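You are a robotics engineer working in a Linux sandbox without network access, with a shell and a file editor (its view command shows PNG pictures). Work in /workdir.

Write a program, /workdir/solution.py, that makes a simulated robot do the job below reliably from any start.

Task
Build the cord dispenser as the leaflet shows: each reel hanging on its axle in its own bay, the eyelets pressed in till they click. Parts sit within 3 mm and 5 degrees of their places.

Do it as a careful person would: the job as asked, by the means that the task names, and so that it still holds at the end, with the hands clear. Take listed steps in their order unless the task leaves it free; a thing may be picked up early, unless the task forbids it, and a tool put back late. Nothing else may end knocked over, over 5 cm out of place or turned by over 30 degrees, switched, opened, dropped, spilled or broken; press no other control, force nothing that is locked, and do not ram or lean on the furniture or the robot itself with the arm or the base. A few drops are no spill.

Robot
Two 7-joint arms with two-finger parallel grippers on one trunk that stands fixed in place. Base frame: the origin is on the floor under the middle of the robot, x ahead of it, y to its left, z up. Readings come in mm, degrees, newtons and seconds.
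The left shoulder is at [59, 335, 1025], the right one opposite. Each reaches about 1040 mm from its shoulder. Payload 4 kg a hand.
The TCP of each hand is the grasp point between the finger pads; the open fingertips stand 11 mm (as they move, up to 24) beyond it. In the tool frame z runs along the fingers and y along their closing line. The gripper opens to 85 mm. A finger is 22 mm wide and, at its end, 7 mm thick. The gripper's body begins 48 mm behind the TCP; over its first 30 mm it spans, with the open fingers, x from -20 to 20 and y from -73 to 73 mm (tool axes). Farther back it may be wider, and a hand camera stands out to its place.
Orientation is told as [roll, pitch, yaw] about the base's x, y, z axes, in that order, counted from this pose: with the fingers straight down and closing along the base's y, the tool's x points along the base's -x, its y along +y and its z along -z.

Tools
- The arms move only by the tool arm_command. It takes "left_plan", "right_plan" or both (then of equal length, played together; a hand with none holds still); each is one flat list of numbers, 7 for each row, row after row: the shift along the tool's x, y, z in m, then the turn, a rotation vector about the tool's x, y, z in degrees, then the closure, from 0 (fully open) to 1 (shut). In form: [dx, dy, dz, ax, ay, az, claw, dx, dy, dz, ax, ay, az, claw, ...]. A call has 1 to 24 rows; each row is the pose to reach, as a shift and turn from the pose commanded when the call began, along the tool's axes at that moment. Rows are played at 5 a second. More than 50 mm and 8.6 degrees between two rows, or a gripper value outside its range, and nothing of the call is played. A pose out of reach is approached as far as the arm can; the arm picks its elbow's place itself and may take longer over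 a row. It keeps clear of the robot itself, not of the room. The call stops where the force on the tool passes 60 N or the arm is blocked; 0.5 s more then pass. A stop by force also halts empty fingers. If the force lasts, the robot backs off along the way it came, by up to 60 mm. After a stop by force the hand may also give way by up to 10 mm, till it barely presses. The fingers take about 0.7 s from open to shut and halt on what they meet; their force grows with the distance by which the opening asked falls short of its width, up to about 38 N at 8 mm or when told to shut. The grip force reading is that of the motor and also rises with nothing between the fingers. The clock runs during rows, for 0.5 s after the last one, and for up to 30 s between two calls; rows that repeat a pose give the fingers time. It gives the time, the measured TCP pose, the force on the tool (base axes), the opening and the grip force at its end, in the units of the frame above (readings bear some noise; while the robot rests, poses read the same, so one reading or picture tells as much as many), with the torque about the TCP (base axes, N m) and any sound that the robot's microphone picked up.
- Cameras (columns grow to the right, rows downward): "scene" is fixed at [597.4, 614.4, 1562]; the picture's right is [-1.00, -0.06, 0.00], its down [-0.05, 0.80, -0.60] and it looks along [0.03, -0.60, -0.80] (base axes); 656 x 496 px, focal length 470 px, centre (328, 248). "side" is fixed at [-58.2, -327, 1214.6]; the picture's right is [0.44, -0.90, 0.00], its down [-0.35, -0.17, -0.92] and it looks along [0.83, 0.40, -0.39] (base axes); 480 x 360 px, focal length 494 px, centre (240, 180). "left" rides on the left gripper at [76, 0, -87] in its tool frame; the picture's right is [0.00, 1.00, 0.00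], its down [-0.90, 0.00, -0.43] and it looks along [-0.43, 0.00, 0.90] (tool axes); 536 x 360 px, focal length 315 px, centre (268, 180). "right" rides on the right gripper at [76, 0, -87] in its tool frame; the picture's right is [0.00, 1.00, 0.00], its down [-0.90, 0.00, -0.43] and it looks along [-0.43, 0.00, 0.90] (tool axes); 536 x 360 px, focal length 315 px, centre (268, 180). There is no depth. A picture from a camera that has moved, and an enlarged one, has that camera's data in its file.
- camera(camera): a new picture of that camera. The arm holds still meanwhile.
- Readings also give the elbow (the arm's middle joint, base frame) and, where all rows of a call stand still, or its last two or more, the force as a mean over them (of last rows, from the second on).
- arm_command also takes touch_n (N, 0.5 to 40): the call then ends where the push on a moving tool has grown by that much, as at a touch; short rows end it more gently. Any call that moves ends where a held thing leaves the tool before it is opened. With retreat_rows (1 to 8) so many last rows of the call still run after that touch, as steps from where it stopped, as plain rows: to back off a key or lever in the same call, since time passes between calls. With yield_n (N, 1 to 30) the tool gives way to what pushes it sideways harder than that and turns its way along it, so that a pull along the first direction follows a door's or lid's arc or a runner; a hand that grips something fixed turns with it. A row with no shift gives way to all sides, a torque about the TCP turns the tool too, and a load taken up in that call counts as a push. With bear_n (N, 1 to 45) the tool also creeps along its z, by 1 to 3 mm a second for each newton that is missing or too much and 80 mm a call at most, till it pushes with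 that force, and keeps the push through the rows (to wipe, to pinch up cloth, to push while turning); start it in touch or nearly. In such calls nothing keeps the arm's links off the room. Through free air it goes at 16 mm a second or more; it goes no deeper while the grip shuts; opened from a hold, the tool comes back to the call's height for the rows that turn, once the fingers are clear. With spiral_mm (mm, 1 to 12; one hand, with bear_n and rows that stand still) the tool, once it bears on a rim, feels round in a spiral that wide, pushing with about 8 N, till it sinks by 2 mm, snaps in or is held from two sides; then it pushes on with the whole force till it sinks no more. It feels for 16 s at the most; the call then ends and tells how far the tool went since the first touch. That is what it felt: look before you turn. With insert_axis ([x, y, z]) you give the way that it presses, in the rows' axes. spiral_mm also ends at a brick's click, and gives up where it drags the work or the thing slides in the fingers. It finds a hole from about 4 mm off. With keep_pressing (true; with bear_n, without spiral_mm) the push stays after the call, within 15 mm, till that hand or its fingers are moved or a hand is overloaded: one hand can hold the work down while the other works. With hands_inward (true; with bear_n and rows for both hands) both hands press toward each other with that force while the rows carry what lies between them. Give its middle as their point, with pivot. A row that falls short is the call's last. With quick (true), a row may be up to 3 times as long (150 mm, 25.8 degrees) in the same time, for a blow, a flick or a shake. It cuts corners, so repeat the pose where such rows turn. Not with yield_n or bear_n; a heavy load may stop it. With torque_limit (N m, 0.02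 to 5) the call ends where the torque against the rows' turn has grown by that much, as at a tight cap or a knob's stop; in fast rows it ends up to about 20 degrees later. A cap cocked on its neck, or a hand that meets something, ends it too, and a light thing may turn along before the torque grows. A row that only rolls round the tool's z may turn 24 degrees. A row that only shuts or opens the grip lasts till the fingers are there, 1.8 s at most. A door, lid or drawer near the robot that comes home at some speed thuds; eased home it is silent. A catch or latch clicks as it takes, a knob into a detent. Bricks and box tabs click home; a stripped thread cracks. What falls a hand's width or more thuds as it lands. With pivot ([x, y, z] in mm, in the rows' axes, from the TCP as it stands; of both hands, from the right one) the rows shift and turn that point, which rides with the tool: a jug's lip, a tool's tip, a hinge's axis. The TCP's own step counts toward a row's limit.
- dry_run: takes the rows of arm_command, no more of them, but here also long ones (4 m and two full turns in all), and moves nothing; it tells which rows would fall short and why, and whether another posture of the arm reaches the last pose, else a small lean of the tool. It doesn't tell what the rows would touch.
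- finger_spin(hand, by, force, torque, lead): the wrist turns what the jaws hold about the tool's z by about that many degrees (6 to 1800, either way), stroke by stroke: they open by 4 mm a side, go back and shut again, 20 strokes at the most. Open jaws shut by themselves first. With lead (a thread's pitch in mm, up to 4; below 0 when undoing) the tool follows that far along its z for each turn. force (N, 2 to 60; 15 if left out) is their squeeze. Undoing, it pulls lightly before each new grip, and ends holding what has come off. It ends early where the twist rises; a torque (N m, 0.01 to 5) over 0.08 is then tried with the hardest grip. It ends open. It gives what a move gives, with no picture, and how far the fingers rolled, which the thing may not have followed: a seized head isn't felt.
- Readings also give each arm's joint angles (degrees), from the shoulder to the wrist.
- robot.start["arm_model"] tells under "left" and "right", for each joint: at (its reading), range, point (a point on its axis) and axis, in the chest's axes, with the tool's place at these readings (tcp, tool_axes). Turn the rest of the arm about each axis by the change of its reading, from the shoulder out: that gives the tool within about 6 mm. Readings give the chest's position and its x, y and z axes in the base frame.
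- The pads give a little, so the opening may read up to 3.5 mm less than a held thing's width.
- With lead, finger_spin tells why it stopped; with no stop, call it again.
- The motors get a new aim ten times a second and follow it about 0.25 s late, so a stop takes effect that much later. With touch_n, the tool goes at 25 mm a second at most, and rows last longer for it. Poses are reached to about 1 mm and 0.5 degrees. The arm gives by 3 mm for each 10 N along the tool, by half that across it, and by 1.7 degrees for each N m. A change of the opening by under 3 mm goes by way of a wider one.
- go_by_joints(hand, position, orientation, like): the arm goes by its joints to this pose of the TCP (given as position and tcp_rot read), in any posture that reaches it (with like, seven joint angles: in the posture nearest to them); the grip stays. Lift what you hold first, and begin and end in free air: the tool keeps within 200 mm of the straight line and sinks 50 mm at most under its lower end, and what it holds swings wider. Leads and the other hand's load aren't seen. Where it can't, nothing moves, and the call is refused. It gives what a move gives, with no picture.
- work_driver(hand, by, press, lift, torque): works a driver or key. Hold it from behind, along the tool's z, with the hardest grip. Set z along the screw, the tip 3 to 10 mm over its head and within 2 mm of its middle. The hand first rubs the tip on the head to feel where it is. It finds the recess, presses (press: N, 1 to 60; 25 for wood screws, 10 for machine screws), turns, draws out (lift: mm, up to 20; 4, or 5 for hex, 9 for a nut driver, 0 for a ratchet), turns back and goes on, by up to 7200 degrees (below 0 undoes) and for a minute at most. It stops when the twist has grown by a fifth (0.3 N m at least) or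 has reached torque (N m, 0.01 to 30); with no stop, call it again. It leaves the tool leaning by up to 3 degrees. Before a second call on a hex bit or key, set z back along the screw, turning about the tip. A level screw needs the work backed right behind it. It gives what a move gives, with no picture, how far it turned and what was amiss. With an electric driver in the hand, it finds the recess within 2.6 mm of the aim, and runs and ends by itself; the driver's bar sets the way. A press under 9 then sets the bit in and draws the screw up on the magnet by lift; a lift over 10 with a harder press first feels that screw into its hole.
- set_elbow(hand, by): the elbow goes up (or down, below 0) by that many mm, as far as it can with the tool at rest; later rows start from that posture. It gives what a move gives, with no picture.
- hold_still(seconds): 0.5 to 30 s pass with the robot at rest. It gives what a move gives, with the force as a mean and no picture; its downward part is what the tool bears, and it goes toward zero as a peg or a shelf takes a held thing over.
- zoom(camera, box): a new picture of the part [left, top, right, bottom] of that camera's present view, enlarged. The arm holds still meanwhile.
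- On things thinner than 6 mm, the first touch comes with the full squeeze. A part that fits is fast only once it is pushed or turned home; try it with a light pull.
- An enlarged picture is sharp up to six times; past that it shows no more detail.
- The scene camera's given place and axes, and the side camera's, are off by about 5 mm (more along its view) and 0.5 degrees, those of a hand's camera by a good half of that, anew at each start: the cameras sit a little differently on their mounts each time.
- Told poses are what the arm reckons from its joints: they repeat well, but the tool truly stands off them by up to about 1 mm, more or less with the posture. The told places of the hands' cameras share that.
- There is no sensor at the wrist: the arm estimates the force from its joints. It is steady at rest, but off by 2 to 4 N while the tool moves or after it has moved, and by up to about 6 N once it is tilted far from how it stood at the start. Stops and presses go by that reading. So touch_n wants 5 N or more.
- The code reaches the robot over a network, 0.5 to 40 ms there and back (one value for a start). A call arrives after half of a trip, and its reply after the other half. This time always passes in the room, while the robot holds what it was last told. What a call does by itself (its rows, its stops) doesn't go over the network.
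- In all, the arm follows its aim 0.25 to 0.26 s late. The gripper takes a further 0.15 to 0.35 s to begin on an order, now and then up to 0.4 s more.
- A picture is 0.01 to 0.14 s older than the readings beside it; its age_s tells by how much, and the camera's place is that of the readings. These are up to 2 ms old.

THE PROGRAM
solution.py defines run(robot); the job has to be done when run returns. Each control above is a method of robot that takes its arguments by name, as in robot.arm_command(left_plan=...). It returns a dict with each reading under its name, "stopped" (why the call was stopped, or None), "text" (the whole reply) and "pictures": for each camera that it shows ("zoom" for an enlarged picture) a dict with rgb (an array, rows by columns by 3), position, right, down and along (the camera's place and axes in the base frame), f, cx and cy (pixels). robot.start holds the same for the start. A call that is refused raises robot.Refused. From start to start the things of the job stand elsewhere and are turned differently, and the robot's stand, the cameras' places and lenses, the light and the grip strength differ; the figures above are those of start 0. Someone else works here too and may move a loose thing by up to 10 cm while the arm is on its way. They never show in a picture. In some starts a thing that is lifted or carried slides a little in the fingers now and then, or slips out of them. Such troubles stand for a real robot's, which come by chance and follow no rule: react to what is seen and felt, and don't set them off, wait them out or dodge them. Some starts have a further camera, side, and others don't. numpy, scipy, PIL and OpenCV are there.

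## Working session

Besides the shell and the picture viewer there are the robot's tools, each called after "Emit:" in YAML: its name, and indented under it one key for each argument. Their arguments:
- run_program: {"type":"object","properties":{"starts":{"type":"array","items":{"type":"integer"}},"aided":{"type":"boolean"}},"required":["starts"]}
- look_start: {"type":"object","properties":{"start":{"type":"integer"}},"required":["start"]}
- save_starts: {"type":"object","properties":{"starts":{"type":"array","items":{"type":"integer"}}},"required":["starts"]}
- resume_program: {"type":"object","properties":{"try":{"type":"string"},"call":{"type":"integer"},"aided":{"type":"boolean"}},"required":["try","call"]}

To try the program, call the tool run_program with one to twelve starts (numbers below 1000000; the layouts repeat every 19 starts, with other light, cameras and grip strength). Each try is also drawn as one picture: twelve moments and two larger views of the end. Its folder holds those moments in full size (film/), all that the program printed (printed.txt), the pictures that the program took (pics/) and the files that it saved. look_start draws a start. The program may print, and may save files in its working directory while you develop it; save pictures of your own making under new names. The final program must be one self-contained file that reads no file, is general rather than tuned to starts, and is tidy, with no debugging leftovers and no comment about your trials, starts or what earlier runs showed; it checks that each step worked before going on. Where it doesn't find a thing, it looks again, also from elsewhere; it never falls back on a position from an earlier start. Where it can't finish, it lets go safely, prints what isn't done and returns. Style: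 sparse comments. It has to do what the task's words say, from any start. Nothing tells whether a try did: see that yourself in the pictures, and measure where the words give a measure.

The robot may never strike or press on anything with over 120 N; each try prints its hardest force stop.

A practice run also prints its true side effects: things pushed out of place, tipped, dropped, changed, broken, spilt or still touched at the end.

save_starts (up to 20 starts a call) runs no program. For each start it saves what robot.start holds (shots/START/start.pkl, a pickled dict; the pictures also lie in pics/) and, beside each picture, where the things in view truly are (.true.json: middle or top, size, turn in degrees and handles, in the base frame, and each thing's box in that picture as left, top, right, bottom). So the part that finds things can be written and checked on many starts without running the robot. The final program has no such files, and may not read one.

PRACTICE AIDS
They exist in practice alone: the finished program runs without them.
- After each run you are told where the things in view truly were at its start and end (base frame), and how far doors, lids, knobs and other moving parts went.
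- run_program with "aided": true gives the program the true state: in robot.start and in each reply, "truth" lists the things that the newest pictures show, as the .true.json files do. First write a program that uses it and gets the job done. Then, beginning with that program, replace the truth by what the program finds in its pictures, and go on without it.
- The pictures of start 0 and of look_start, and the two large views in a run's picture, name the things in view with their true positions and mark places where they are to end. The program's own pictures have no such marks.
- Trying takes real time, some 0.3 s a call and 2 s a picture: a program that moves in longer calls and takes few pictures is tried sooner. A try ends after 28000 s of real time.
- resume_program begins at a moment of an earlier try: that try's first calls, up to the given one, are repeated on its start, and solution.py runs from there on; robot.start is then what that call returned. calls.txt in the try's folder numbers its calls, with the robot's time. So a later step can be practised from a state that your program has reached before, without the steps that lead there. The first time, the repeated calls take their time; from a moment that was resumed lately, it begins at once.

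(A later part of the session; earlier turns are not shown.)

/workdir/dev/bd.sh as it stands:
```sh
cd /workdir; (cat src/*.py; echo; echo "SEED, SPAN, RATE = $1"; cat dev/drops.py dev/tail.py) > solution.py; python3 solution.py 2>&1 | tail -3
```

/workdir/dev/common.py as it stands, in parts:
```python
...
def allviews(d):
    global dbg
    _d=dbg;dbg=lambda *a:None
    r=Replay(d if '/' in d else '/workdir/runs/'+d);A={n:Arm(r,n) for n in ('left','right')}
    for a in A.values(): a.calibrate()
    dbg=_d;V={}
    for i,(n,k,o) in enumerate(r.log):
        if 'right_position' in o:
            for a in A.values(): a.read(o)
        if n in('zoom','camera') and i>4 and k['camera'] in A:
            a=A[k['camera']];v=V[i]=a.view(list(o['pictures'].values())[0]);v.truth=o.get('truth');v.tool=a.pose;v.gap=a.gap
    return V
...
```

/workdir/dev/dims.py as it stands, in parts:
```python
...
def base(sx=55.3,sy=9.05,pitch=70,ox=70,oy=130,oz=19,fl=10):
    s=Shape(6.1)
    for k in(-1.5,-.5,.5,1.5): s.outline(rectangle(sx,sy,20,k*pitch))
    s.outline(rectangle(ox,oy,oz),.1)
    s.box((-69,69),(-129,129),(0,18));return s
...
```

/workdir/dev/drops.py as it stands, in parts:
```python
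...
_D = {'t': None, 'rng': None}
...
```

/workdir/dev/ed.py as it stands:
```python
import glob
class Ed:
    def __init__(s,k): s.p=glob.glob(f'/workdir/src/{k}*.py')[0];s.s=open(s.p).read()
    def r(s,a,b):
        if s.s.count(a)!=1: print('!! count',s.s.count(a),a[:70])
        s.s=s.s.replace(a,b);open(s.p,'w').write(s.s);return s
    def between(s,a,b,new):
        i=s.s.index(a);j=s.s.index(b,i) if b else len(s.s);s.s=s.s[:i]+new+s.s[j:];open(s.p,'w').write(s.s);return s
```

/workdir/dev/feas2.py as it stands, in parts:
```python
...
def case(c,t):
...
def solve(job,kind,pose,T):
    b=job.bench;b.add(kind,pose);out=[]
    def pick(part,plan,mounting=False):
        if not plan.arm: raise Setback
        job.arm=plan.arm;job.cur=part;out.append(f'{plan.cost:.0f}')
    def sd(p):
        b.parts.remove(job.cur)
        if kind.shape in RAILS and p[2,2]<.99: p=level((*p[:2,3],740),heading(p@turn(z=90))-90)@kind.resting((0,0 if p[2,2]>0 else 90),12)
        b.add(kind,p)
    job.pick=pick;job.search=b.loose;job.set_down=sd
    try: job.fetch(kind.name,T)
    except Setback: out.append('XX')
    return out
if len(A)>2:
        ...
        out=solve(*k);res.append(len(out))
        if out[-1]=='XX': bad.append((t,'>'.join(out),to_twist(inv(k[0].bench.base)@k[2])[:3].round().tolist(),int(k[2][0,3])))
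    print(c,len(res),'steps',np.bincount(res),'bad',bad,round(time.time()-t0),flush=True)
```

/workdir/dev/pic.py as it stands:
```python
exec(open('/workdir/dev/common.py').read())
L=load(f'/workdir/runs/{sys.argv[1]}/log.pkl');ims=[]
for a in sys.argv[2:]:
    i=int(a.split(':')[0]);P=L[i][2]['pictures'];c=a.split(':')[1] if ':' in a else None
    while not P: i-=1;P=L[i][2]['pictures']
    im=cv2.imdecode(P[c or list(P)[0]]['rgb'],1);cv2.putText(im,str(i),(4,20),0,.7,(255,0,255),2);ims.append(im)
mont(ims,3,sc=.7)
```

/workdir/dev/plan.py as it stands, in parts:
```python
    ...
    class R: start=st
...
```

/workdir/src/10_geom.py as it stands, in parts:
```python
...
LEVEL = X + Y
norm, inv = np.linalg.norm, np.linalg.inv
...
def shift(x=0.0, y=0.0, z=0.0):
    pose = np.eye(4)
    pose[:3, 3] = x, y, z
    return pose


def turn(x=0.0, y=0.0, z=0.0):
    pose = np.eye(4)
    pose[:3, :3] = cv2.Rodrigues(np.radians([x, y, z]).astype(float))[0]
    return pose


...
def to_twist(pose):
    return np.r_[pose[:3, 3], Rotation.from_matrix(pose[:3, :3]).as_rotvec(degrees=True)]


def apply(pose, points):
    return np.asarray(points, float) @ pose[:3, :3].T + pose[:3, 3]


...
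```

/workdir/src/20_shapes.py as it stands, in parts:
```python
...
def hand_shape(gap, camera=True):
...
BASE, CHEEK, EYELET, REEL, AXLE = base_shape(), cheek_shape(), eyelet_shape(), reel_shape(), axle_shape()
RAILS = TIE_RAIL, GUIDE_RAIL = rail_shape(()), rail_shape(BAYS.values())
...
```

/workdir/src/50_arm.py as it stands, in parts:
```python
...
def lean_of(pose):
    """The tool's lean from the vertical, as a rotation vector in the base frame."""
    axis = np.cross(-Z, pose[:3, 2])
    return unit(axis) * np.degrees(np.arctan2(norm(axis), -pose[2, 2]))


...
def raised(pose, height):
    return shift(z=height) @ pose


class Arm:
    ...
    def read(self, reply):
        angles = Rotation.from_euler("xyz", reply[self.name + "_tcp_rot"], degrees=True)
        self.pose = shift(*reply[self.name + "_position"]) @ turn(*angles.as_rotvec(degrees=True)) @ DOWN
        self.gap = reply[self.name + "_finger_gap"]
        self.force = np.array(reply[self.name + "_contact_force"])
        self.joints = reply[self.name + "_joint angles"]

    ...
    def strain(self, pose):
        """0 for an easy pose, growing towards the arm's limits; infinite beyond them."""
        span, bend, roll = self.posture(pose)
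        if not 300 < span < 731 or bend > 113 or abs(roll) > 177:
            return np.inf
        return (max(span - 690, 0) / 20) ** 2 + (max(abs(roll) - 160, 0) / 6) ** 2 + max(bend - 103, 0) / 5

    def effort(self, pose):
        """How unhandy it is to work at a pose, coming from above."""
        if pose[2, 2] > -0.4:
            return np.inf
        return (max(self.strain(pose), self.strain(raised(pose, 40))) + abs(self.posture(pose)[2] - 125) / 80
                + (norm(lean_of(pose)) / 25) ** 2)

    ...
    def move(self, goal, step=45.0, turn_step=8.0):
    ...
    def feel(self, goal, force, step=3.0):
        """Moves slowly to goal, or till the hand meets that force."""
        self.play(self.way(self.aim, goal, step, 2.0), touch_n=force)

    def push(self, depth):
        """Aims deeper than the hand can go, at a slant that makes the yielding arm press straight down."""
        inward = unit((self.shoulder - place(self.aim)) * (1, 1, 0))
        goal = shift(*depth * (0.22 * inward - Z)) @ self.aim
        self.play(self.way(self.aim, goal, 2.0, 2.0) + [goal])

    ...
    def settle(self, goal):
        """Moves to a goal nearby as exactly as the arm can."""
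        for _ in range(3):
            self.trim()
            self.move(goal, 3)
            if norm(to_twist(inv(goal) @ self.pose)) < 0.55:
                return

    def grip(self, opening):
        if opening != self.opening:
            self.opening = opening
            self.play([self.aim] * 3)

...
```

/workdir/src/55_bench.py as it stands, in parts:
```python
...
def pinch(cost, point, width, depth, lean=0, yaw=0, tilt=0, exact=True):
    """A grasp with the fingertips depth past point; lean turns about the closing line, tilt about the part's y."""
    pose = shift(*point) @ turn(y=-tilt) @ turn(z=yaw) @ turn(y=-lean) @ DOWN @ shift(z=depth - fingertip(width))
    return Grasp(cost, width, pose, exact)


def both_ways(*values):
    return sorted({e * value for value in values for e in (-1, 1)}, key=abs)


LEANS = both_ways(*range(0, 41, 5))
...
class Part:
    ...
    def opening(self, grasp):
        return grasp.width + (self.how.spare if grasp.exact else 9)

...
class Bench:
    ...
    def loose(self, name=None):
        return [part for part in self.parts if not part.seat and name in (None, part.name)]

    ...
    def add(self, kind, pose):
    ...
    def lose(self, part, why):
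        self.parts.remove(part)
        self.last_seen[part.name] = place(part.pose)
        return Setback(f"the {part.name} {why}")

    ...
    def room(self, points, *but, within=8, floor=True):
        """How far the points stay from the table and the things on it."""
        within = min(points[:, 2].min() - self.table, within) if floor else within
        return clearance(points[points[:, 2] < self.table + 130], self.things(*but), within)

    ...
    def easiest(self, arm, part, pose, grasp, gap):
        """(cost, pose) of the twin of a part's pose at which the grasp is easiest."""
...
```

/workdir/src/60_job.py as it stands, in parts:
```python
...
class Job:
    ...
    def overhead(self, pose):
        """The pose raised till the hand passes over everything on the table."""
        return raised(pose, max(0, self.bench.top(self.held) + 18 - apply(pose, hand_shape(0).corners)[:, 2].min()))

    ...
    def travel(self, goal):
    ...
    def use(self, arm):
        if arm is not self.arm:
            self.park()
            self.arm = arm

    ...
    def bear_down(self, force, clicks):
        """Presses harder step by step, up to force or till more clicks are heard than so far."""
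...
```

```bash
cd /workdir && n=0; for r in runs/*; do if [ -f $r/dbg.txt ] && ! grep -q "SEED, SPAN" $r/solution.py; then n=$((n+1)); grep -H "has slipped out of the fingers" $r/dbg.txt | cut -c1-100; fi; done; echo $n runs; cat dev/drops.py; timeout 300 python3 dev/feas2.py 0 30 tie guide 2>&1 | tail
```

```text
runs/010_start13/dbg.txt:[117] SETBACK the tie rail has slipped out of the fingers
runs/010_start13/dbg.txt:[154] SETBACK the guide rail has slipped out of the fingers
runs/010_start4/dbg.txt:[282] SETBACK the axle has slipped out of the fingers
runs/012_start4/dbg.txt:[292] SETBACK the axle has slipped out of the fingers
runs/013_start18/dbg.txt:[48] SETBACK the cheek has slipped out of the fingers
runs/013_start18/dbg.txt:[168] SETBACK the guide rail has slipped out of the fingers
runs/016_start108/dbg.txt:[42] SETBACK the cheek has slipped out of the fingers
runs/020_start210/dbg.txt:[40] SETBACK the cheek has slipped out of the fingers
runs/020_start210/dbg.txt:[303] SETBACK the eyelet has slipped out of the fingers
runs/020_start217/dbg.txt:[28] SETBACK the cheek has slipped out of the fingers
53 runs


import random
_pick, _play = Job.pick, Arm.play
_D = {'t': None, 'rng': None}


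def pick(self, part, plan, mounting=False):
    _D['rng'] = _D['rng'] or random.Random(int(np.asarray(self.arm.robot.start['pictures']['left']['rgb']).sum()) + SEED)
    _D['t'] = None
    _pick(self, part, plan, mounting)
    _D['job'] = self
    if _D['rng'].random() < RATE.get(part.name.split()[-1], 0) and plan.grasp.exact:
        _D['t'] = _D['rng'].randrange(1, SPAN)


def play(self, poses, **o):
    if _D['t'] is None or not _D['job'].held or o:
        return _play(self, poses, **o)
    _D['t'] -= len(poses)
    if _D['t'] > 0:
        return _play(self, poses)
    k = max(0, len(poses) + _D['t'] - 2)
    _D['t'] = None
    if k > 12:
        _play(self, poses[:k - 12]); poses = poses[k - 12:]; k = 12
    batch = poses[:k + 5]
    claw = float(np.interp(self.gap + 6, (0, 20.9, 42.8, OPEN), (1, 0.75, 0.5, 0)))
    rows = [[*to_twist(inv(self.aim) @ p) / (1e3, 1e3, 1e3, 1, 1, 1), 1.0 if i < k else claw] for i, p in enumerate(batch + [batch[-1]] * 3)]
    rows += [[*to_twist(inv(self.aim) @ raised(batch[-1], h)) / (1e3, 1e3, 1e3, 1, 1, 1), claw] for h in (8, 16)]
    self.read(self.call(self.robot.arm_command, **{self.name + "_plan": np.ravel(rows).tolist()}))
    self.aim = self.pose
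    _play(self, [self.aim] * 3)
    dbg('DROP', _D['job'].held.name, place(batch[min(k + 2, len(batch) - 1)] @ _D['job'].in_hand).round())
    return "the held thing left the tool"


Job.pick, Arm.play = pick, play
_advance = Job.advance


def advance(self, name):
    if len(_L.log) > 950:
        raise Setback('too long')
    r = _D['rng']
    if r and not self.held and r.random() < RATE.get('move', 0):
        if r.random() < 0.3:
            self.bench.set_base(shift(r.uniform(-40, 0), r.uniform(-40, 40)) @ self.bench.base @ turn(z=r.uniform(-8, 8)))
            dbg('DROP moved base')
        elif self.bench.loose(name):
            for p in self.bench.loose(name)[:1]:
                p.pose = shift(r.uniform(-40, 40), 60 * np.sign(p.pose[1, 3])) @ p.pose
            dbg('DROP moved', name)
    _advance(self, name)


Job.advance = advance
```

```bash
cd /workdir && ls dev | tr '\n' ' '; cat dev/c2.py | head -30; (timeout 1500 python3 dev/feas2.py 0 19 tie guide > /tmp/f1 2>&1 &); grep -n "def eyelet_shape" -A32 src/20_shapes.py
```

```text
ax.py b.sh bd.sh bias.py boss.py c1.py c2.py c3.py c4.py c5.py common.py dims.py dims2.py dims3.py drops.py e2.py ed.py exam.py fb.py feas.py feas2.py final.py jt.py lib0.py meas.py mkset.py mont.py odd.py odd2.py odd3.py pic.py plan.py pp.py s.sh sc.py sum.py surv.py surv2.py survey.pkl tail.py tr.py unused.py x1.py exec(open('/workdir/dev/common.py').read())
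def tpose(t):
    n=t['name'];c=np.array(t['centre'])
    if 'base' in n: return BASE,level(c-10*Z,t['yaw']+90)
    if 'cheek' in n: return CHEEK,level(c-35*Z,t['yaw']+90)
    if 'tie' in n: return TIE_RAIL,level(c-5*Z,t['yaw']+90)
    if 'guide' in n: return GUIDE_RAIL,level(c-7*Z,t['yaw']+90)
    if 'eye' in n: return EYELET,level(c-1.4*Z,0)
    return (REEL if 'reel' in n else AXLE),level(c,t['yaw']+180)
NAMES={id(BASE):'base',id(CHEEK):'cheek',id(TIE_RAIL):'tie',id(GUIDE_RAIL):'guide',id(EYELET):'eye',id(REEL):'reel',id(AXLE):'axle'}
if __name__=='__main__':
  _d=dbg;cal=[];res={};ALL={}
  def dbg(*a):
    if len(a)==4: cal.append(a[1])
    if len(a)==2: print(round(a[1],2),end=' ')
  for s in (1,2,3,6,8,11,12,16):
    r=Replay(f'runs/006_start{s}');run(r);ALL[s]=(VIEWS,r.start['truth'])
    per={}
    for t in r.start['truth']:
        sh,P=tpose(t)
        for v in VIEWS:
            c=apply(P,sh.corners)
            if v.shows(v.project(c)).all() and not v.hidden(c).any() and norm(place(P)-place(v.pose))<420:
                Q,sc=fit([v],sh,P,(2,2,2,.3,.3,1) if sh in(BASE,CHEEK,TIE_RAIL,GUIDE_RAIL) else (2,2,1,0,0,1));res.setdefault(NAMES[id(sh)],[]).append(np.r_[to_twist(inv(P)@Q),sc])
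                if sh in(CHEEK,BASE):per.setdefault(0,[]).append(place(Q)-place(P))
    print(s,cal[-2],np.mean(per[0],0),np.std(per[0],0))
  print();print(np.mean(cal,0),np.std(cal,0))
  for k,v in res.items(): v=np.array(v);print(k,len(v),v.mean(0),v.std(0),v[:,6].min())
  pickle.dump({s:([(v.rgb,v.pose,v.screens[0][1],v.cast) for v in vs],t) for s,(vs,t) in ALL.items()},open('dev/survey.pkl','wb'))
156:def eyelet_shape():
157-    shape = Shape(2)
158-    shape.drum((0, 0, 5), Z, 9, 10, rims=(-1,))
159-    shape.drum((0, 0, 10.5), Z, 8.05, 1, rims=(1,), sides=False)
160-    shape.drum((0, 0, -3.5), Z, 5.5, 7, 0.6, rims=(-1,))
161-    shape.drum((0, 0, -7.8), Z, 4, 1.6, rims=(), sides=False)
162-    shape.spacing = 1
163-    shape.circle(11 * Z, Z, 2.5)
164-    return shape
165-
166-
167-def reel_shape():
168-    shape = Shape(4)
169-    shape.drum((0, 0, 0), Y, 23, 41, 0.5, rims=())
170-    for e in (-1, 1):
171-        shape.drum((0, e * 21.5, 0), Y, 28, 3)
172-        shape.circle(e * 23 * Y, Y, 6)
173-    return shape
174-
175-
176-def axle_shape():
177-    shape = Shape(2)
178-    shape.drum((0, 0, 0), Y, 4.92, 59, rims=())
179-    shape.spacing = 0.8
180-    for e in (-1, 1):
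181-        shape.drum((0, e * 30.4, 0), Y, 4.3, 0.4, 0.5, rims=())
182-        shape.drum((0, e * 31.2, 0), Y, 3.3, 1, rims=(e,), sides=False)
183-    return shape
184-
185-
186-def rack_shape(*boxes):
187-    """The piece of a rack that lies under one part, in that part's frame; each box has a twin opposite."""
188-    shape = Shape(8)
```

```bash
cd /workdir && cat > /tmp/e.py <<'EOF'
exec(open('dev/ed.py').read())
e=Ed(60)
e.r('''    def fetch(self, name, targets):''','''    def can_grasp(self, part, pose, limit=np.inf):
        return any(self.bench.easiest(arm, part, pose, grasp.pose, part.opening(grasp))[0] < limit
                   for grasp in part.how.grasps for arm in self.arms)

    def fetch(self, name, targets):''')
e.r('''        extras, stations = self.bench.stations(part)
        onward =''','''        if not self.can_grasp(part, part.pose):
            self.drag(part)
            raise self.bench.lose(part, "could not be grasped where it lay")
        extras, stations = self.bench.stations(part)
        onward =''')
e.r('''    def let_go(self):''','''    def touch(self, goal):
        """Sets the shut fingertips lightly on something."""
        self.travel(raised(goal, 45))
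        self.arm.grip(0)
        self.arm.settle(raised(goal, 12))
        self.arm.feel(raised(goal, -6), 5, 2)

    def drag(self, part):
        """Draws a part to where it can be grasped, with the shut fingertips bearing on its top."""
        bench, skin, hand = self.bench, apply(part.pose, part.shape.skin), hand_shape(0).skin
        top = apply(part.pose, part.kind.inner).mean(0)
        top[2] = skin[norm((skin - top) * LEVEL, axis=1) < 12, 2].max()
        poses = [pinch(0, top, 0, -abs(lean) / 8, lean, yaw).pose for lean in LEANS[::3] for yaw in range(0, 360, 15)]
        holds = sorted(((arm.effort(pose), arm, pose) for pose in poses for arm in self.arms
                        if arm.effort(pose) < np.inf and bench.room(apply(pose, hand), part) > 0), key=first)
        ways = [length * turn(z=yaw)[:3, 0] for length in (20, 35, 55, 90) for yaw in range(0, 360, 20)]
        tightest = min(bench.room(skin + 2 * Z, part), 0) - 1
        for way in sorted(ways, key=lambda way: norm(way) + way[0] / 2):
            steps = np.linspace(0 * way, way, 6)
            if bench.room(np.vstack(skin + 2 * Z + steps[:, None]), part) < tightest:
                continue
            free = ((arm, pose) for _, arm, pose in holds if arm.strain(shift(*way) @ pose) < np.inf
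                    and bench.room(np.vstack(apply(pose, hand) + steps[:, None]), part) > 0)
            arm, pose = next(free, (None, None))
            if arm and self.can_grasp(part, shift(*0.8 * way) @ part.pose, 8):
                dbg(' drag', part.name, arm.name, way, lean_of(pose))
                self.use(arm)
                self.travel(self.overhead(pose))
                arm.grip(0)
                self.touch(pose)
                arm.push(4)
                arm.feel(shift(*way) @ arm.aim, 14)
                return arm.move(self.overhead(raised(arm.aim, 20)), 10)
        return None

    def let_go(self):''')
e.r('''        self.travel(raised(goal, 45))
        arm.grip(0)
        arm.settle(raised(goal, 12))
        arm.feel(raised(goal, -6), 5, 2)
        self.bear_down(''','''        self.touch(goal)
        self.bear_down(''')
EOF
python3 /tmp/e.py
python3 - <<'EOF'
s=open('/workdir/dev/feas2.py').read()
s=s.replace('''    try: job.fetch(kind.name,T)
    except Setback: out.append('XX')
''','''    global dbg
    class Dr(Exception): pass
    def dbg(*a):
        if a[0]==' drag': raise Dr(a[3])
    for _ in range(2):
        try: job.fetch(kind.name,T);break
        except Setback: out.append('XX');break
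        except Dr as d: w=d.args[0];out.append('D%d'%round(norm(w)));p=b.loose(kind.name)[0];p.pose=shift(*w)@p.pose
''').replace("if out[-1]=='XX':","if out[-1]=='XX' or 'D' in out[0]:")
open('/workdir/dev/feas2.py','w').write(s)
EOF
cat /tmp/f1; timeout 560 python3 dev/feas2.py 0 34 side up axle reel flange 2>&1 | tail; cat /tmp/f1
```

```text
side 34 steps [ 0 29  4  1] bad [(4, 'XX', [-18.0, 6.0, 28.0], 714), (17, 'XX', [-13.0, 78.0, 28.0], 710), (19, 'XX', [-23.0, -62.0, 28.0], 696), (33, 'D20>32>13', [70.0, 141.0, 8.0], 822)] 57
up 34 steps [ 0 32  2] bad [(4, 'D20>6', [-16.0, 2.0, 29.0], 715), (12, 'D20>10', [-13.0, -16.0, 29.0], 722)] 17
axle 34 steps [ 0 26  6  2] bad [(17, 'D35>17>1', [-128.0, -242.0, 5.0], 646), (18, 'D20>15>2', [-86.0, -187.0, 5.0], 626)] 40
reel 34 steps [ 0 32  1  1] bad [(11, 'D90>18>3', [96.0, 1.0, 28.0], 803)] 20
flange 34 steps [ 0  5 29] bad [(0, 'XX', [-106.0, -44.0, 23.0], 613), (11, 'XX', [108.0, -85.0, 23.0], 816), (18, 'XX', [51.0, -270.0, 23.0], 743), (23, 'XX', [78.0, -165.0, 23.0], 812), (25, 'XX', [114.0, -144.0, 23.0], 839)] 75
tie 13 steps [ 0  3 10] bad [(0, 'XX', [-85.0, 22.0, -0.0], 631), (10, 'XX', [83.0, 12.0, -0.0], 843), (14, 'XX', [-83.0, 7.0, -0.0], 664)] 218
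```

```bash
cd /workdir && cat > /tmp/e.py <<'EOF'
exec(open('dev/ed.py').read())
e=Ed(55)
e.r('''        yield pinch(5, (3.5 * side, 0, 2), 18, 1.5, 135 * side, exact=False)
''','''        yield pinch(5, (3.5 * side, 0, 2), 18, 1.5, 135 * side, exact=False)
    for yaw, tilt in itertools.product(both_ways(45, 90, 135), (55, 80)):
        yield pinch(9, (0, 0, 2), 22, 1.5, 0, yaw, tilt, False)
''')
e.r('''        for lean in both_ways(40, 55):
            yield pinch(5, (0, -21''','''        for lean in both_ways(40, 55, 75):
            yield pinch(5, (0, -21''')
e.r('''            lying = {EYELET: [(0, 90)], CHEEK: [(0, 0), (90, 0)]}.get(part.shape, [(0, 0)])''','''            lying = {EYELET: [(0, 90)], AXLE: [(0, 0)]}.get(part.shape, [(0, 0), (90, 0)])''')
Ed(60).r("if part.shape in RAILS and pose[2, 2] < 0.9 else","if part.shape in (*RAILS, REEL) and pose[2, 2] < 0.9 else")
EOF
python3 /tmp/e.py; cat /tmp/f1; cat > /tmp/t.py <<'EOF'
import sys;sys.argv=['x']
exec(open('/workdir/dev/feas2.py').read())
for c,t in [('side',4),('side',17),('side',19),('flange',0),('flange',11),('flange',18),('flange',23),('flange',25),('tie',0),('tie',10),('tie',14)]:
    k=case(c,t);t0=time.time();out=solve(*k);job=k[0];p=job.bench.loose(k[1].name)
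    print(c,t,out,p and job.can_grasp(p[0],p[0].pose),round(time.time()-t0),flush=True)
EOF
timeout 570 python3 /tmp/t.py 2>&1 | tail -12
```

```text
tie 13 steps [ 0  3 10] bad [(0, 'XX', [-85.0, 22.0, -0.0], 631), (10, 'XX', [83.0, 12.0, -0.0], 843), (14, 'XX', [-83.0, 7.0, -0.0], 664)] 218
side 4 ['XX'] [] 8
side 17 ['XX'] [] 10
side 19 ['XX'] [] 3
flange 0 ['74', '28', '2'] True 6
flange 11 ['78', '17', '2'] True 6
flange 18 ['75', '74', '27', '1'] True 9
flange 23 ['79', '27', '1'] True 5
flange 25 ['80', '30', '2'] True 5
tie 0 ['D20', '25', '9'] True 40
tie 10 ['XX'] [] 4
tie 14 ['D20', '26', '10'] True 41
```

```bash
cd /workdir && pkill -f feas2.py; cat > /tmp/t.py <<'EOF'
import sys;sys.argv=['x']
exec(open('/workdir/dev/feas2.py').read())
for c,t in [('side',4),('side',17),('side',19)]:
    job,kind,pose,T=case(c,t);b=job.bench;b.add(kind,pose);part=b.parts[-1]
    print(t,'axis',(inv(b.base)@pose)[:3,2],job.can_grasp(part,part.pose))
    for dx in (0,10,20):
        P=b.base@shift(dx)@inv(b.base)@part.pose;R=[]
        for i,g in enumerate(part.how.grasps):
            for tw in part.how.twins:
                tool=P@tw@g.pose;e=min(a.effort(tool) for a in job.arms)
                if e<99:R.append((round(float(b.room(apply(tool,hand_shape(part.opening(g)).skin),part)),1),round(float(e),1),i))
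        print(' ',dx,sorted(R)[-5:])
EOF
timeout 570 python3 /tmp/t.py 2>&1 | tail -12
```

```text
4 axis [ 0.27 -0.86  0.44] False
  0 [(-4.1, 1.6, 35), (-4.1, 2.9, 11), (-4.1, 3.2, 29), (-3.9, 1.7, 17), (-3.8, 1.1, 16)]
  10 [(-3.6, 2.9, 17), (-3.6, 3.1, 29), (-2.4, 1.2, 11), (-2.4, 1.4, 16), (-2.4, 1.7, 17)]
  20 [(-4.6, 3.3, 29), (-2.9, 1.5, 35), (-2.9, 3.8, 29), (-2.0, 1.6, 17), (-2.0, 2.1, 16)]
17 axis [0.84 0.32 0.44] False
  0 [(-4.6, 3.9, 37), (-4.5, 1.7, 31), (-4.5, 1.9, 31), (-4.5, 1.9, 33), (-4.5, 3.6, 33)]
  10 [(-4.5, 5.4, 31), (-4.2, 1.9, 33), (-4.2, 2.6, 31), (-2.8, 1.3, 27), (-2.8, 3.1, 37)]
  20 [(-4.6, 3.9, 31), (-4.6, 4.4, 31), (-4.6, 6.0, 33), (-4.2, 1.3, 27), (-4.2, 3.5, 37)]
19 axis [-0.22 -0.87  0.44] False
  0 [(-3.8, 4.6, 8), (-3.6, 3.0, 16), (-3.6, 4.5, 17), (-3.2, 2.2, 16), (-3.2, 4.5, 17)]
  10 [(-3.5, 1.5, 11), (-3.2, 1.3, 17), (-3.2, 1.5, 16), (-3.1, 3.4, 16), (-3.1, 5.7, 17)]
  20 [(-2.6, 1.3, 11), (-1.0, 5.0, 16), (-1.0, 7.3, 17), (0.5, 1.3, 17), (0.5, 1.4, 16)]
```

```bash
cd /workdir && cat > /tmp/e.py <<'EOF'
exec(open('dev/ed.py').read())
Ed(55).r('''    for yaw, tilt in itertools.product(both_ways(45, 90, 135), (55, 80)):
        yield pinch(9, (0, 0, 2), 22, 1.5, 0, yaw, tilt, False)
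''','''    for yaw in both_ways(*range(15, 180, 15)):
        yield pinch(9, (0, 0, 2), 21, 1.5, 0, yaw, 68, False)
''')
Ed(60).r("shift(*0.8 * way) @ part.pose, 8)","shift(*0.8 * way) @ part.pose, 12)")
EOF
python3 /tmp/e.py;  cat > /tmp/t.py <<'EOF'
import sys;sys.argv=['x']
exec(open('/workdir/dev/feas2.py').read())
for c,t in [('side',4),('side',17),('side',19),('side',1),('down',4),('down',7),('down',12),('down',1),('up',1)]:
    k=case(c,t);t0=time.time();out=solve(*k);job=k[0];p=job.bench.loose(k[1].name)
    print(c,t,out,p and job.can_grasp(p[0],p[0].pose),round(time.time()-t0),flush=True)
EOF
timeout 570 python3 /tmp/t.py 2>&1 | tail -12
```

```text
side 4 ['D20', '37', '11'] True 10
side 17 ['D20', '40', '11'] True 13
side 19 ['XX'] [] 3
side 1 ['9'] True 1
down 4 ['XX'] [] 3
down 7 ['D20', '31', '10'] True 7
down 12 ['XX'] [] 2
down 1 ['32', '11'] True 8
up 1 ['2'] True 0
```

```bash
cd /workdir && cat > /tmp/e.py <<'EOF'
exec(open('dev/ed.py').read())
Ed(60).r("bench.room(apply(pose, hand), part) > 0)","bench.room(apply(pose, hand), part) > -2)").r("steps[:, None]), part) > 0)","steps[:, None]), part) > -2)")
EOF
python3 /tmp/e.py; cat >> dev/drops.py <<'EOF'
_prepare, _dbg0 = Job.prepare, None


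def prepare(self, part):
    n = sum('DROP' in l and 'moved' not in l for l in _lines)
    if RATE.get('drag') and n > _D.get('n', 0):
        _D['n'] = n
        dbg('DRAGTEST', part.name, to_twist(part.pose))
        self.drag(part)
        raise self.bench.lose(part, 'dragged')
    return _prepare(self, part)


Job.prepare = prepare
EOF
sh dev/bd.sh "1, 34, dict(cheek=.15, rail=.15, eyelet=.3, axle=.15, reel=.12, drag=1)"
```

```text
(no output)
```

Emit:
run_program:
  starts: [217,223,224,225,226,227]
  aided: true

```text
start 217: the program ran to its end; ended at 1378 s after 829 calls; force stops 0; side effects: none; picture: runs/021_start217/film.png
truly, at the start (base frame, mm): dispenser base middle [767.0, 32.0, 750.0], turned -65.0 degrees; side cheek middle [611.0, 225.0, 775.0], turned -94.0 degrees; side cheek middle [598.0, 294.0, 775.0], turned -92.0 degrees; side cheek middle [770.0, 221.0, 775.0], turned -92.0 degrees; side cheek middle [743.0, 291.0, 775.0], turned -91.0 degrees; steel axle middle [614.0, -268.0, 761.0], turned -177.0 degrees; red reel middle [718.0, -181.0, 776.0], turned 179.0 degrees; steel axle middle [669.0, -265.0, 761.0], turned -177.0 degrees; yellow reel middle [803.0, -182.0, 776.0], turned 179.0 degrees; steel axle middle [724.0, -262.0, 761.0], turned -177.0 degrees; blue reel middle [633.0, -179.0, 776.0], turned 179.0 degrees; guide rail middle [522.0, 58.0, 759.0], turned -89.0 degrees; tie rail middle [576.0, 59.0, 757.0], turned -89.0 degrees; cord eyelet middle [627.0, 344.0, 755.0], turned -64.0 degrees; cord eyelet middle [672.0, 365.0, 755.0], turned -64.0 degrees; cord eyelet middle [717.0, 387.0, 755.0], turned -64.0 degrees
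truly, at the end (base frame, mm): dispenser base middle [769.0, 33.0, 750.0], turned -64.0 degrees; side cheek middle [814.0, -62.0, 783.0], turned -64.0 degrees; side cheek middle [753.0, 64.0, 783.0], turned -64.0 degrees; side cheek middle [783.0, 1.0, 783.0], turned -64.0 degrees; side cheek middle [723.0, 127.0, 783.0], turned -64.0 degrees; steel axle middle [798.0, -30.0, 804.0], turned -154.0 degrees; red reel middle [738.0, 95.0, 803.0], turned -154.0 degrees; yellow reel middle [768.0, 33.0, 803.0], turned -154.0 degrees; steel axle middle [738.0, 95.0, 804.0], turned -154.0 degrees; blue reel middle [798.0, -30.0, 803.0], turned -154.0 degrees; guide rail middle [728.0, 13.0, 785.0], turned -65.0 degrees; tie rail middle [808.0, 52.0, 783.0], turned 116.0 degrees; cord eyelet middle [728.0, 13.0, 793.0], turned -101.0 degrees; cord eyelet middle [698.0, 76.0, 793.0], turned 95.0 degrees; cord eyelet middle [758.0, -50.0, 793.0], turned -100.0 degrees; eyelet block middle [672.0, 365.0, 747.0], turned -64.0 degrees

start 223: the program ran to its end; ended at 641 s after 452 calls; force stops 0; side effects: none; picture: runs/021_start223/film.png
truly, at the start (base frame, mm): dispenser base middle [748.0, 26.0, 750.0], turned -92.0 degrees; side cheek middle [579.0, 231.0, 775.0], turned -91.0 degrees; side cheek middle [580.0, 285.0, 775.0], turned -105.0 degrees; side cheek middle [762.0, 202.0, 775.0], turned -83.0 degrees; side cheek middle [719.0, 279.0, 775.0], turned -85.0 degrees; steel axle middle [544.0, -276.0, 761.0], turned 163.0 degrees; red reel middle [631.0, -155.0, 776.0], turned 178.0 degrees; steel axle middle [596.0, -292.0, 761.0], turned 163.0 degrees; yellow reel middle [716.0, -158.0, 776.0], turned 178.0 degrees; steel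 axle middle [649.0, -307.0, 761.0], turned 163.0 degrees; blue reel middle [546.0, -153.0, 776.0], turned 178.0 degrees; guide rail middle [553.0, 22.0, 759.0], turned -87.0 degrees; tie rail middle [607.0, 25.0, 757.0], turned -87.0 degrees; cord eyelet middle [695.0, 390.0, 755.0], turned -92.0 degrees; cord eyelet middle [745.0, 388.0, 755.0], turned -92.0 degrees; cord eyelet middle [795.0, 386.0, 755.0], turned -92.0 degrees
truly, at the end (base frame, mm): dispenser base middle [748.0, 26.0, 750.0], turned -92.0 degrees; side cheek middle [744.0, -79.0, 783.0], turned -92.0 degrees; side cheek middle [750.0, 131.0, 783.0], turned -92.0 degrees; side cheek middle [746.0, -9.0, 783.0], turned -92.0 degrees; side cheek middle [748.0, 61.0, 783.0], turned -92.0 degrees; steel axle middle [745.0, -44.0, 804.0], turned 178.0 degrees; red reel middle [749.0, 96.0, 803.0], turned 179.0 degrees; yellow reel middle [747.0, 27.0, 803.0], turned 178.0 degrees; steel axle middle [749.0, 97.0, 804.0], turned 179.0 degrees; blue reel middle [745.0, -44.0, 803.0], turned 179.0 degrees; guide rail middle [702.0, 27.0, 785.0], turned -91.0 degrees; tie rail middle [792.0, 25.0, 783.0], turned -92.0 degrees; cord eyelet middle [702.0, 27.0, 793.0], turned -128.0 degrees; cord eyelet middle [700.0, -43.0, 793.0], turned -144.0 degrees; cord eyelet middle [704.0, 97.0, 793.0], turned -116.0 degrees; axle rest middle [595.0, -292.0, 750.0], turned -106.0 degrees

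start 224: the program ran to its end; ended at 848 s after 489 calls; force stops 0; side effects: none; picture: runs/021_start224/film.png
truly, at the start (base frame, mm): dispenser base middle [733.0, 43.0, 750.0], turned -89.0 degrees; side cheek middle [612.0, 214.0, 775.0], turned -86.0 degrees; side cheek middle [569.0, 278.0, 775.0], turned -84.0 degrees; side cheek middle [798.0, 222.0, 775.0], turned -96.0 degrees; side cheek middle [769.0, 287.0, 775.0], turned -85.0 degrees; steel axle middle [593.0, -280.0, 761.0], turned -153.0 degrees; red reel middle [618.0, -144.0, 776.0], turned 180.0 degrees; steel axle middle [642.0, -255.0, 761.0], turned -153.0 degrees; yellow reel middle [703.0, -145.0, 776.0], turned 180.0 degrees; steel axle middle [691.0, -230.0, 761.0], turned -153.0 degrees; blue reel middle [533.0, -144.0, 776.0], turned 180.0 degrees; guide rail middle [551.0, 58.0, 759.0], turned -88.0 degrees; tie rail middle [605.0, 60.0, 757.0], turned -88.0 degrees; cord eyelet middle [654.0, 354.0, 755.0], turned -87.0 degrees; cord eyelet middle [704.0, 356.0, 755.0], turned -87.0 degrees; cord eyelet middle [754.0, 358.0, 755.0], turned -87.0 degrees
truly, at the end (base frame, mm): dispenser base middle [733.0, 43.0, 750.0], turned -89.0 degrees; side cheek middle [734.0, 8.0, 783.0], turned -88.0 degrees; side cheek middle [732.0, 78.0, 783.0], turned -88.0 degrees; side cheek middle [730.0, 148.0, 783.0], turned -88.0 degrees; side cheek middle [736.0, -62.0, 783.0], turned -88.0 degrees; steel axle middle [735.0, -26.0, 804.0], turned -178.0 degrees; red reel middle [731.0, 113.0, 803.0], turned -179.0 degrees; steel axle middle [733.0, 42.0, 804.0], turned -178.0 degrees; yellow reel middle [733.0, 43.0, 803.0], turned 3.0 degrees; blue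 reel middle [735.0, -27.0, 803.0], turned -178.0 degrees; guide rail middle [688.0, 41.0, 785.0], turned -88.0 degrees; tie rail middle [778.0, 45.0, 783.0], turned -88.0 degrees; cord eyelet middle [688.0, 41.0, 793.0], turned -98.0 degrees; cord eyelet middle [686.0, 111.0, 793.0], turned -108.0 degrees; cord eyelet middle [690.0, -29.0, 793.0], turned -117.0 degrees; eyelet block middle [704.0, 356.0, 747.0], turned -87.0 degrees

start 225: the program ran to its end; ended at 1150 s after 685 calls; force stops 0; side effects: none; picture: runs/021_start225/film.png
truly, at the start (base frame, mm): dispenser base middle [732.0, 32.0, 750.0], turned -88.0 degrees; side cheek middle [593.0, 228.0, 775.0], turned -90.0 degrees; side cheek middle [610.0, 285.0, 775.0], turned -93.0 degrees; side cheek middle [727.0, 192.0, 775.0], turned -87.0 degrees; side cheek middle [825.0, 279.0, 775.0], turned -120.0 degrees; steel axle middle [628.0, -291.0, 761.0], turned 171.0 degrees; red reel middle [712.0, -165.0, 776.0], turned -173.0 degrees; steel axle middle [683.0, -300.0, 761.0], turned 171.0 degrees; yellow reel middle [796.0, -155.0, 776.0], turned -173.0 degrees; steel axle middle [737.0, -309.0, 761.0], turned 171.0 degrees; blue reel middle [628.0, -175.0, 776.0], turned -173.0 degrees; guide rail middle [568.0, 41.0, 759.0], turned -87.0 degrees; tie rail middle [622.0, 44.0, 757.0], turned -87.0 degrees; cord eyelet middle [586.0, 335.0, 755.0], turned -80.0 degrees; cord eyelet middle [635.0, 344.0, 755.0], turned -80.0 degrees; cord eyelet middle [685.0, 353.0, 755.0], turned -80.0 degrees
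truly, at the end (base frame, mm): dispenser base middle [733.0, 31.0, 750.0], turned -88.0 degrees; side cheek middle [732.0, 67.0, 783.0], turned -88.0 degrees; side cheek middle [734.0, -3.0, 783.0], turned -88.0 degrees; side cheek middle [736.0, -73.0, 783.0], turned -88.0 degrees; side cheek middle [729.0, 137.0, 783.0], turned -88.0 degrees; steel axle middle [736.0, -39.0, 804.0], turned -178.0 degrees; red reel middle [729.0, 102.0, 803.0], turned -178.0 degrees; yellow reel middle [734.0, 31.0, 803.0], turned -177.0 degrees; steel axle middle [730.0, 102.0, 804.0], turned -178.0 degrees; blue reel middle [735.0, -39.0, 803.0], turned -178.0 degrees; guide rail middle [688.0, 29.0, 785.0], turned -88.0 degrees; tie rail middle [778.0, 34.0, 783.0], turned -88.0 degrees; cord eyelet middle [690.0, -41.0, 793.0], turned -83.0 degrees; cord eyelet middle [688.0, 29.0, 793.0], turned -85.0 degrees; cord eyelet middle [685.0, 99.0, 793.0], turned -104.0 degrees; eyelet block middle [635.0, 344.0, 747.0], turned -80.0 degrees

start 226: the program ran to its end; ended at 938 s after 591 calls; force stops 0; side effects: none; picture: runs/021_start226/film.png
truly, at the start (base frame, mm): dispenser base middle [735.0, 35.0, 750.0], turned -81.0 degrees; side cheek middle [583.0, 229.0, 775.0], turned -86.0 degrees; side cheek middle [598.0, 272.0, 775.0], turned -90.0 degrees; side cheek middle [758.0, 218.0, 775.0], turned -96.0 degrees; side cheek middle [746.0, 269.0, 775.0], turned -84.0 degrees; steel axle middle [575.0, -313.0, 761.0], turned -154.0 degrees; red reel middle [642.0, -179.0, 776.0], turned 179.0 degrees; steel axle middle [624.0, -289.0, 761.0], turned -154.0 degrees; yellow reel middle [727.0, -181.0, 776.0], turned 179.0 degrees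; steel axle middle [674.0, -265.0, 761.0], turned -154.0 degrees; blue reel middle [557.0, -177.0, 776.0], turned 179.0 degrees; guide rail middle [525.0, -1.0, 759.0], turned -90.0 degrees; tie rail middle [579.0, -1.0, 757.0], turned -90.0 degrees; cord eyelet middle [721.0, 331.0, 755.0], turned -76.0 degrees; cord eyelet middle [769.0, 343.0, 755.0], turned -76.0 degrees; cord eyelet middle [817.0, 355.0, 755.0], turned -76.0 degrees
truly, at the end (base frame, mm): dispenser base middle [736.0, 36.0, 750.0], turned -80.0 degrees; side cheek middle [753.0, -68.0, 783.0], turned -80.0 degrees; side cheek middle [730.0, 70.0, 783.0], turned -80.0 degrees; side cheek middle [718.0, 139.0, 783.0], turned -81.0 degrees; side cheek middle [742.0, 1.0, 783.0], turned -81.0 degrees; steel axle middle [748.0, -34.0, 804.0], turned -171.0 degrees; red reel middle [724.0, 105.0, 803.0], turned -171.0 degrees; steel axle middle [736.0, 37.0, 804.0], turned -170.0 degrees; yellow reel middle [736.0, 35.0, 803.0], turned -171.0 degrees; steel axle middle [724.0, 104.0, 804.0], turned 9.0 degrees; blue reel middle [748.0, -34.0, 803.0], turned -170.0 degrees; guide rail middle [691.0, 29.0, 785.0], turned -80.0 degrees; tie rail middle [781.0, 43.0, 783.0], turned -80.0 degrees; cord eyelet middle [703.0, -40.0, 793.0], turned -123.0 degrees; cord eyelet middle [691.0, 29.0, 793.0], turned -106.0 degrees; cord eyelet middle [679.0, 98.0, 793.0], turned -115.0 degrees

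start 227: the program ran to its end; ended at 617 s after 399 calls; force stops 0; side effects: none; picture: runs/021_start227/film.png
truly, at the start (base frame, mm): dispenser base middle [750.0, 25.0, 750.0], turned -102.0 degrees; side cheek middle [618.0, 210.0, 775.0], turned -87.0 degrees; side cheek middle [625.0, 262.0, 775.0], turned -93.0 degrees; side cheek middle [778.0, 217.0, 775.0], turned -88.0 degrees; side cheek middle [767.0, 264.0, 775.0], turned -85.0 degrees; steel axle middle [578.0, -302.0, 761.0], turned -175.0 degrees; red reel middle [686.0, -177.0, 776.0], turned -174.0 degrees; steel axle middle [632.0, -297.0, 761.0], turned -175.0 degrees; yellow reel middle [771.0, -168.0, 776.0], turned -174.0 degrees; steel axle middle [687.0, -293.0, 761.0], turned -175.0 degrees; blue reel middle [602.0, -186.0, 776.0], turned -174.0 degrees; guide rail middle [558.0, 22.0, 759.0], turned -92.0 degrees; tie rail middle [612.0, 20.0, 757.0], turned -92.0 degrees; cord eyelet middle [578.0, 333.0, 755.0], turned -82.0 degrees; cord eyelet middle [628.0, 340.0, 755.0], turned -82.0 degrees; cord eyelet middle [677.0, 347.0, 755.0], turned -82.0 degrees
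truly, at the end (base frame, mm): dispenser base middle [750.0, 25.0, 750.0], turned -102.0 degrees; side cheek middle [728.0, -78.0, 783.0], turned -102.0 degrees; side cheek middle [743.0, -9.0, 783.0], turned -102.0 degrees; side cheek middle [757.0, 59.0, 783.0], turned -102.0 degrees; side cheek middle [772.0, 127.0, 783.0], turned -102.0 degrees; steel axle middle [578.0, -302.0, 761.0], turned -175.0 degrees; red reel middle [769.0, 92.0, 787.0], turned 168.0 degrees; steel axle middle [633.0, -297.0, 761.0], turned -175.0 degrees; yellow reel middle [771.0, -168.0, 776.0], turned -174.0 degrees; steel axle middle [677.0, -164.0, 756.0], turned 148.0 degrees; blue reel middle [602.0, -186.0, 776.0], turned -174.0 degrees; guide rail middle [706.0, 33.0, 785.0], turned -102.0 degrees; tie rail middle [795.0, 16.0, 783.0], turned -102.0 degrees; cord eyelet middle [691.0, -35.0, 793.0], turned -81.0 degrees; cord eyelet middle [720.0, 102.0, 793.0], turned -80.0 degrees; cord eyelet middle [706.0, 33.0, 793.0], turned -102.0 degrees
Giving up: the red reel could not be grasped where it lay. Not mounted: red reel, yellow reel, blue reel
```

```bash
cd /workdir; for r in runs/021_*; do echo $r; grep -E "DROP|DRAG| drag|SETBACK|examine.*True|Trace" $r/dbg.txt | grep -v "dragged\|slipped" | sed -E 's/([ [-][0-9]{1,})\.[0-9]*/\1/g; s/ +/ /g' | cut -c1-80; done; timeout 100 python3 dev/pic.py 021_start227 390 393 395
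```

```text
runs/021_start217
[126] DROP tie rail [613 58 772]
[136] examine tie rail 0 [591 58 752 0 -0 1] True
[136] DRAGTEST tie rail [591 58 752 0 0 1]
[136] drag tie rail right [-20 0 0] [ 0 -0 0]
[157] examine tie rail 0 [571 58 752 0 -0 2] True
[219] SETBACK the guide rail is not where it was
[229] examine guide rail 0 [503 56 752 -0 0 1] True
[314] DROP eyelet [698 77 846]
[326] examine eyelet 0 [ 696 83 799 -0 -0 -118] True
[326] DRAGTEST eyelet [ 696 83 799 0 -0 -118]
[326] drag eyelet left [-20 0 0] [ 2 -9 0 ]
[349] examine eyelet 0 [566 106 748 -16 -63 -25] True
[361] DROP eyelet [698 77 822]
[375] examine eyelet 0 [495 233 749 -0 -90 -0] True
[384] examine eyelet 0 [ 700 77 795 -42 -7 -156] True
[384] DRAGTEST eyelet [ 700 77 795 -42 -7 -156]
[384] drag eyelet left [-20 0 0] [ 2 -9 0 ]
[406] examine eyelet 0 [697 76 792 0 -0 167] True
[468] DROP red reel [737 84 868]
[482] examine red reel 0 [635 16 763 70 67 67] True
[482] DRAGTEST red reel [635 16 763 70 67 67]
[482] drag red reel left [-10 -17 0 ] [ 0 -0 0]
[508] examine red reel 0 [635 16 763 88 21 21] True
[548] SETBACK the red reel has no axle in it
[562] examine red reel 0 [ 718 -179 776 0 -0 -1 ] True
[580] examine axle 0 [ 615 -260 768 19 73 133] True
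[599] examine axle 0 [691 -6 744 0 0 179] True
[646] DROP red reel [ 718 -179 803]
[659] examine red reel 0 [ 718 -178 776 0 -0 -1] True
[659] DRAGTEST red reel [ 718 -178 776 0 0 -1]
[659] drag red reel right [-10 -17 0 ] [-0 -0 0]
[680] examine red reel 0 [ 719 -183 777 -0 -5 162] True
runs/021_start223
[30] examine yellow reel 0 [ 715 -158 776 0 -0 -1] True
[394] examine axle 0 [ 544 -228 756 0 35 173] True
runs/021_start224
[48] examine axle 0 [ 642 -255 761 -0 -0 26] True
[381] examine axle 0 [ 593 -280 761 -0 -0 27] True
runs/021_start225
[29] examine yellow reel 0 [ 796 -154 776 0 0 6] True
[96] SETBACK the cheek has not gone home
[104] examine cheek 0 [738 -3 754 0 -6 2] True
[143] DROP cheek [731 67 767]
[155] DRAGTEST cheek [823 279 740 0 -0 149 ]
[155] drag cheek left [-20 0 0] [ 7 -28 0 ]
[174] examine cheek 0 [804 289 740 0 -0 150] True
[196] examine cheek 0 [734 180 743 28 0 2] True
[203] SETBACK the cheek cannot be reached by the fingers
[213] examine cheek 0 [732 210 747 65 1 1 ] True
[244] DROP cheek [688 165 790]
[253] examine cheek 0 [ 663 182 740 0 0 -178] True
[253] DRAGTEST cheek [ 663 182 740 -0 0 -178]
[253] drag cheek left [-20 0 0] [ 0 -0 0]
[272] examine cheek 0 [642 181 740 0 0 1] True
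[290] examine cheek 0 [641 180 749 0 127 127] True
[316] SETBACK the cheek is not where it was
[326] examine cheek 0 [838 306 740 -0 0 150] True
[336] DROP cheek [766 306 772]
[346] examine cheek 0 [783 304 740 0 -0 150] True
[346] DRAGTEST cheek [783 304 740 0 0 150]
[346] drag cheek left [-20 0 0] [ 5 -8 0 ]
[363] examine cheek 0 [763 305 740 0 0 150] True
runs/021_start226
[32] examine yellow reel 0 [ 726 -180 776 -0 -0 178] True
[166] DROP guide rail [606 12 778]
[175] examine guide rail 0 [575 7 752 -0 -0 2] True
[175] DRAGTEST guide rail [575 7 752 0 -0 2]
[175] drag guide rail left [-20 0 0] [ 0 -0 0]
[195] examine guide rail 0 [554 8 752 -0 0 2] True
[346] DROP red reel [671 -77 844]
[364] examine red reel 0 [517 -96 768 -0 -0 175] True
[364] DRAGTEST red reel [517 -96 768 0 -0 175]
[364] drag red reel right [-20 0 0] [ 0 -0 0]
[384] examine red reel 0 [506 -96 768 -0 -0 176] True
[492] DROP yellow reel [735 36 869]
[504] examine yellow reel 0 [736 35 802 0 0 9] True
[504] SETBACK no yellow reel is to be found
[504] DRAGTEST blue reel [ 556 -177 776 0 -0 -1]
[504] drag blue reel right [-10 -17 0 ] [ 0 -0 0]
[527] examine blue reel 0 [ 556 -177 776 0 0 0] True
runs/021_start227
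[30] examine axle 0 [ 632 -298 761 -0 0 -175] True
[73] DROP cheek [742 -8 741]
[77] DRAGTEST cheek [764 264 740 0 0 5]
[77] drag cheek left [-20 0 0] [ 5 -8 0 ]
[95] examine cheek 0 [744 264 740 0 0 4] True
[332] SETBACK the red reel has not gone home
[343] examine red reel 0 [768 91 787 0 0 167] True
[343] SETBACK the red reel could not be grasped where it lay
[354] examine red reel 0 [769 91 786 0 0 167] True
[354] SETBACK the red reel could not be grasped where it lay
[365] examine red reel 0 [769 91 787 0 0 167 ] True
[365] SETBACK the red reel could not be grasped where it lay
[376] examine red reel 0 [768 91 787 0 0 167] True
[376] SETBACK the red reel could not be grasped where it lay
[387] examine red reel 0 [769 91 787 0 0 167] True
[387] SETBACK the red reel could not be grasped where it lay
[398] examine red reel 0 [769 91 786 0 0 167] True
[398] SETBACK the red reel could not be grasped where it lay
```

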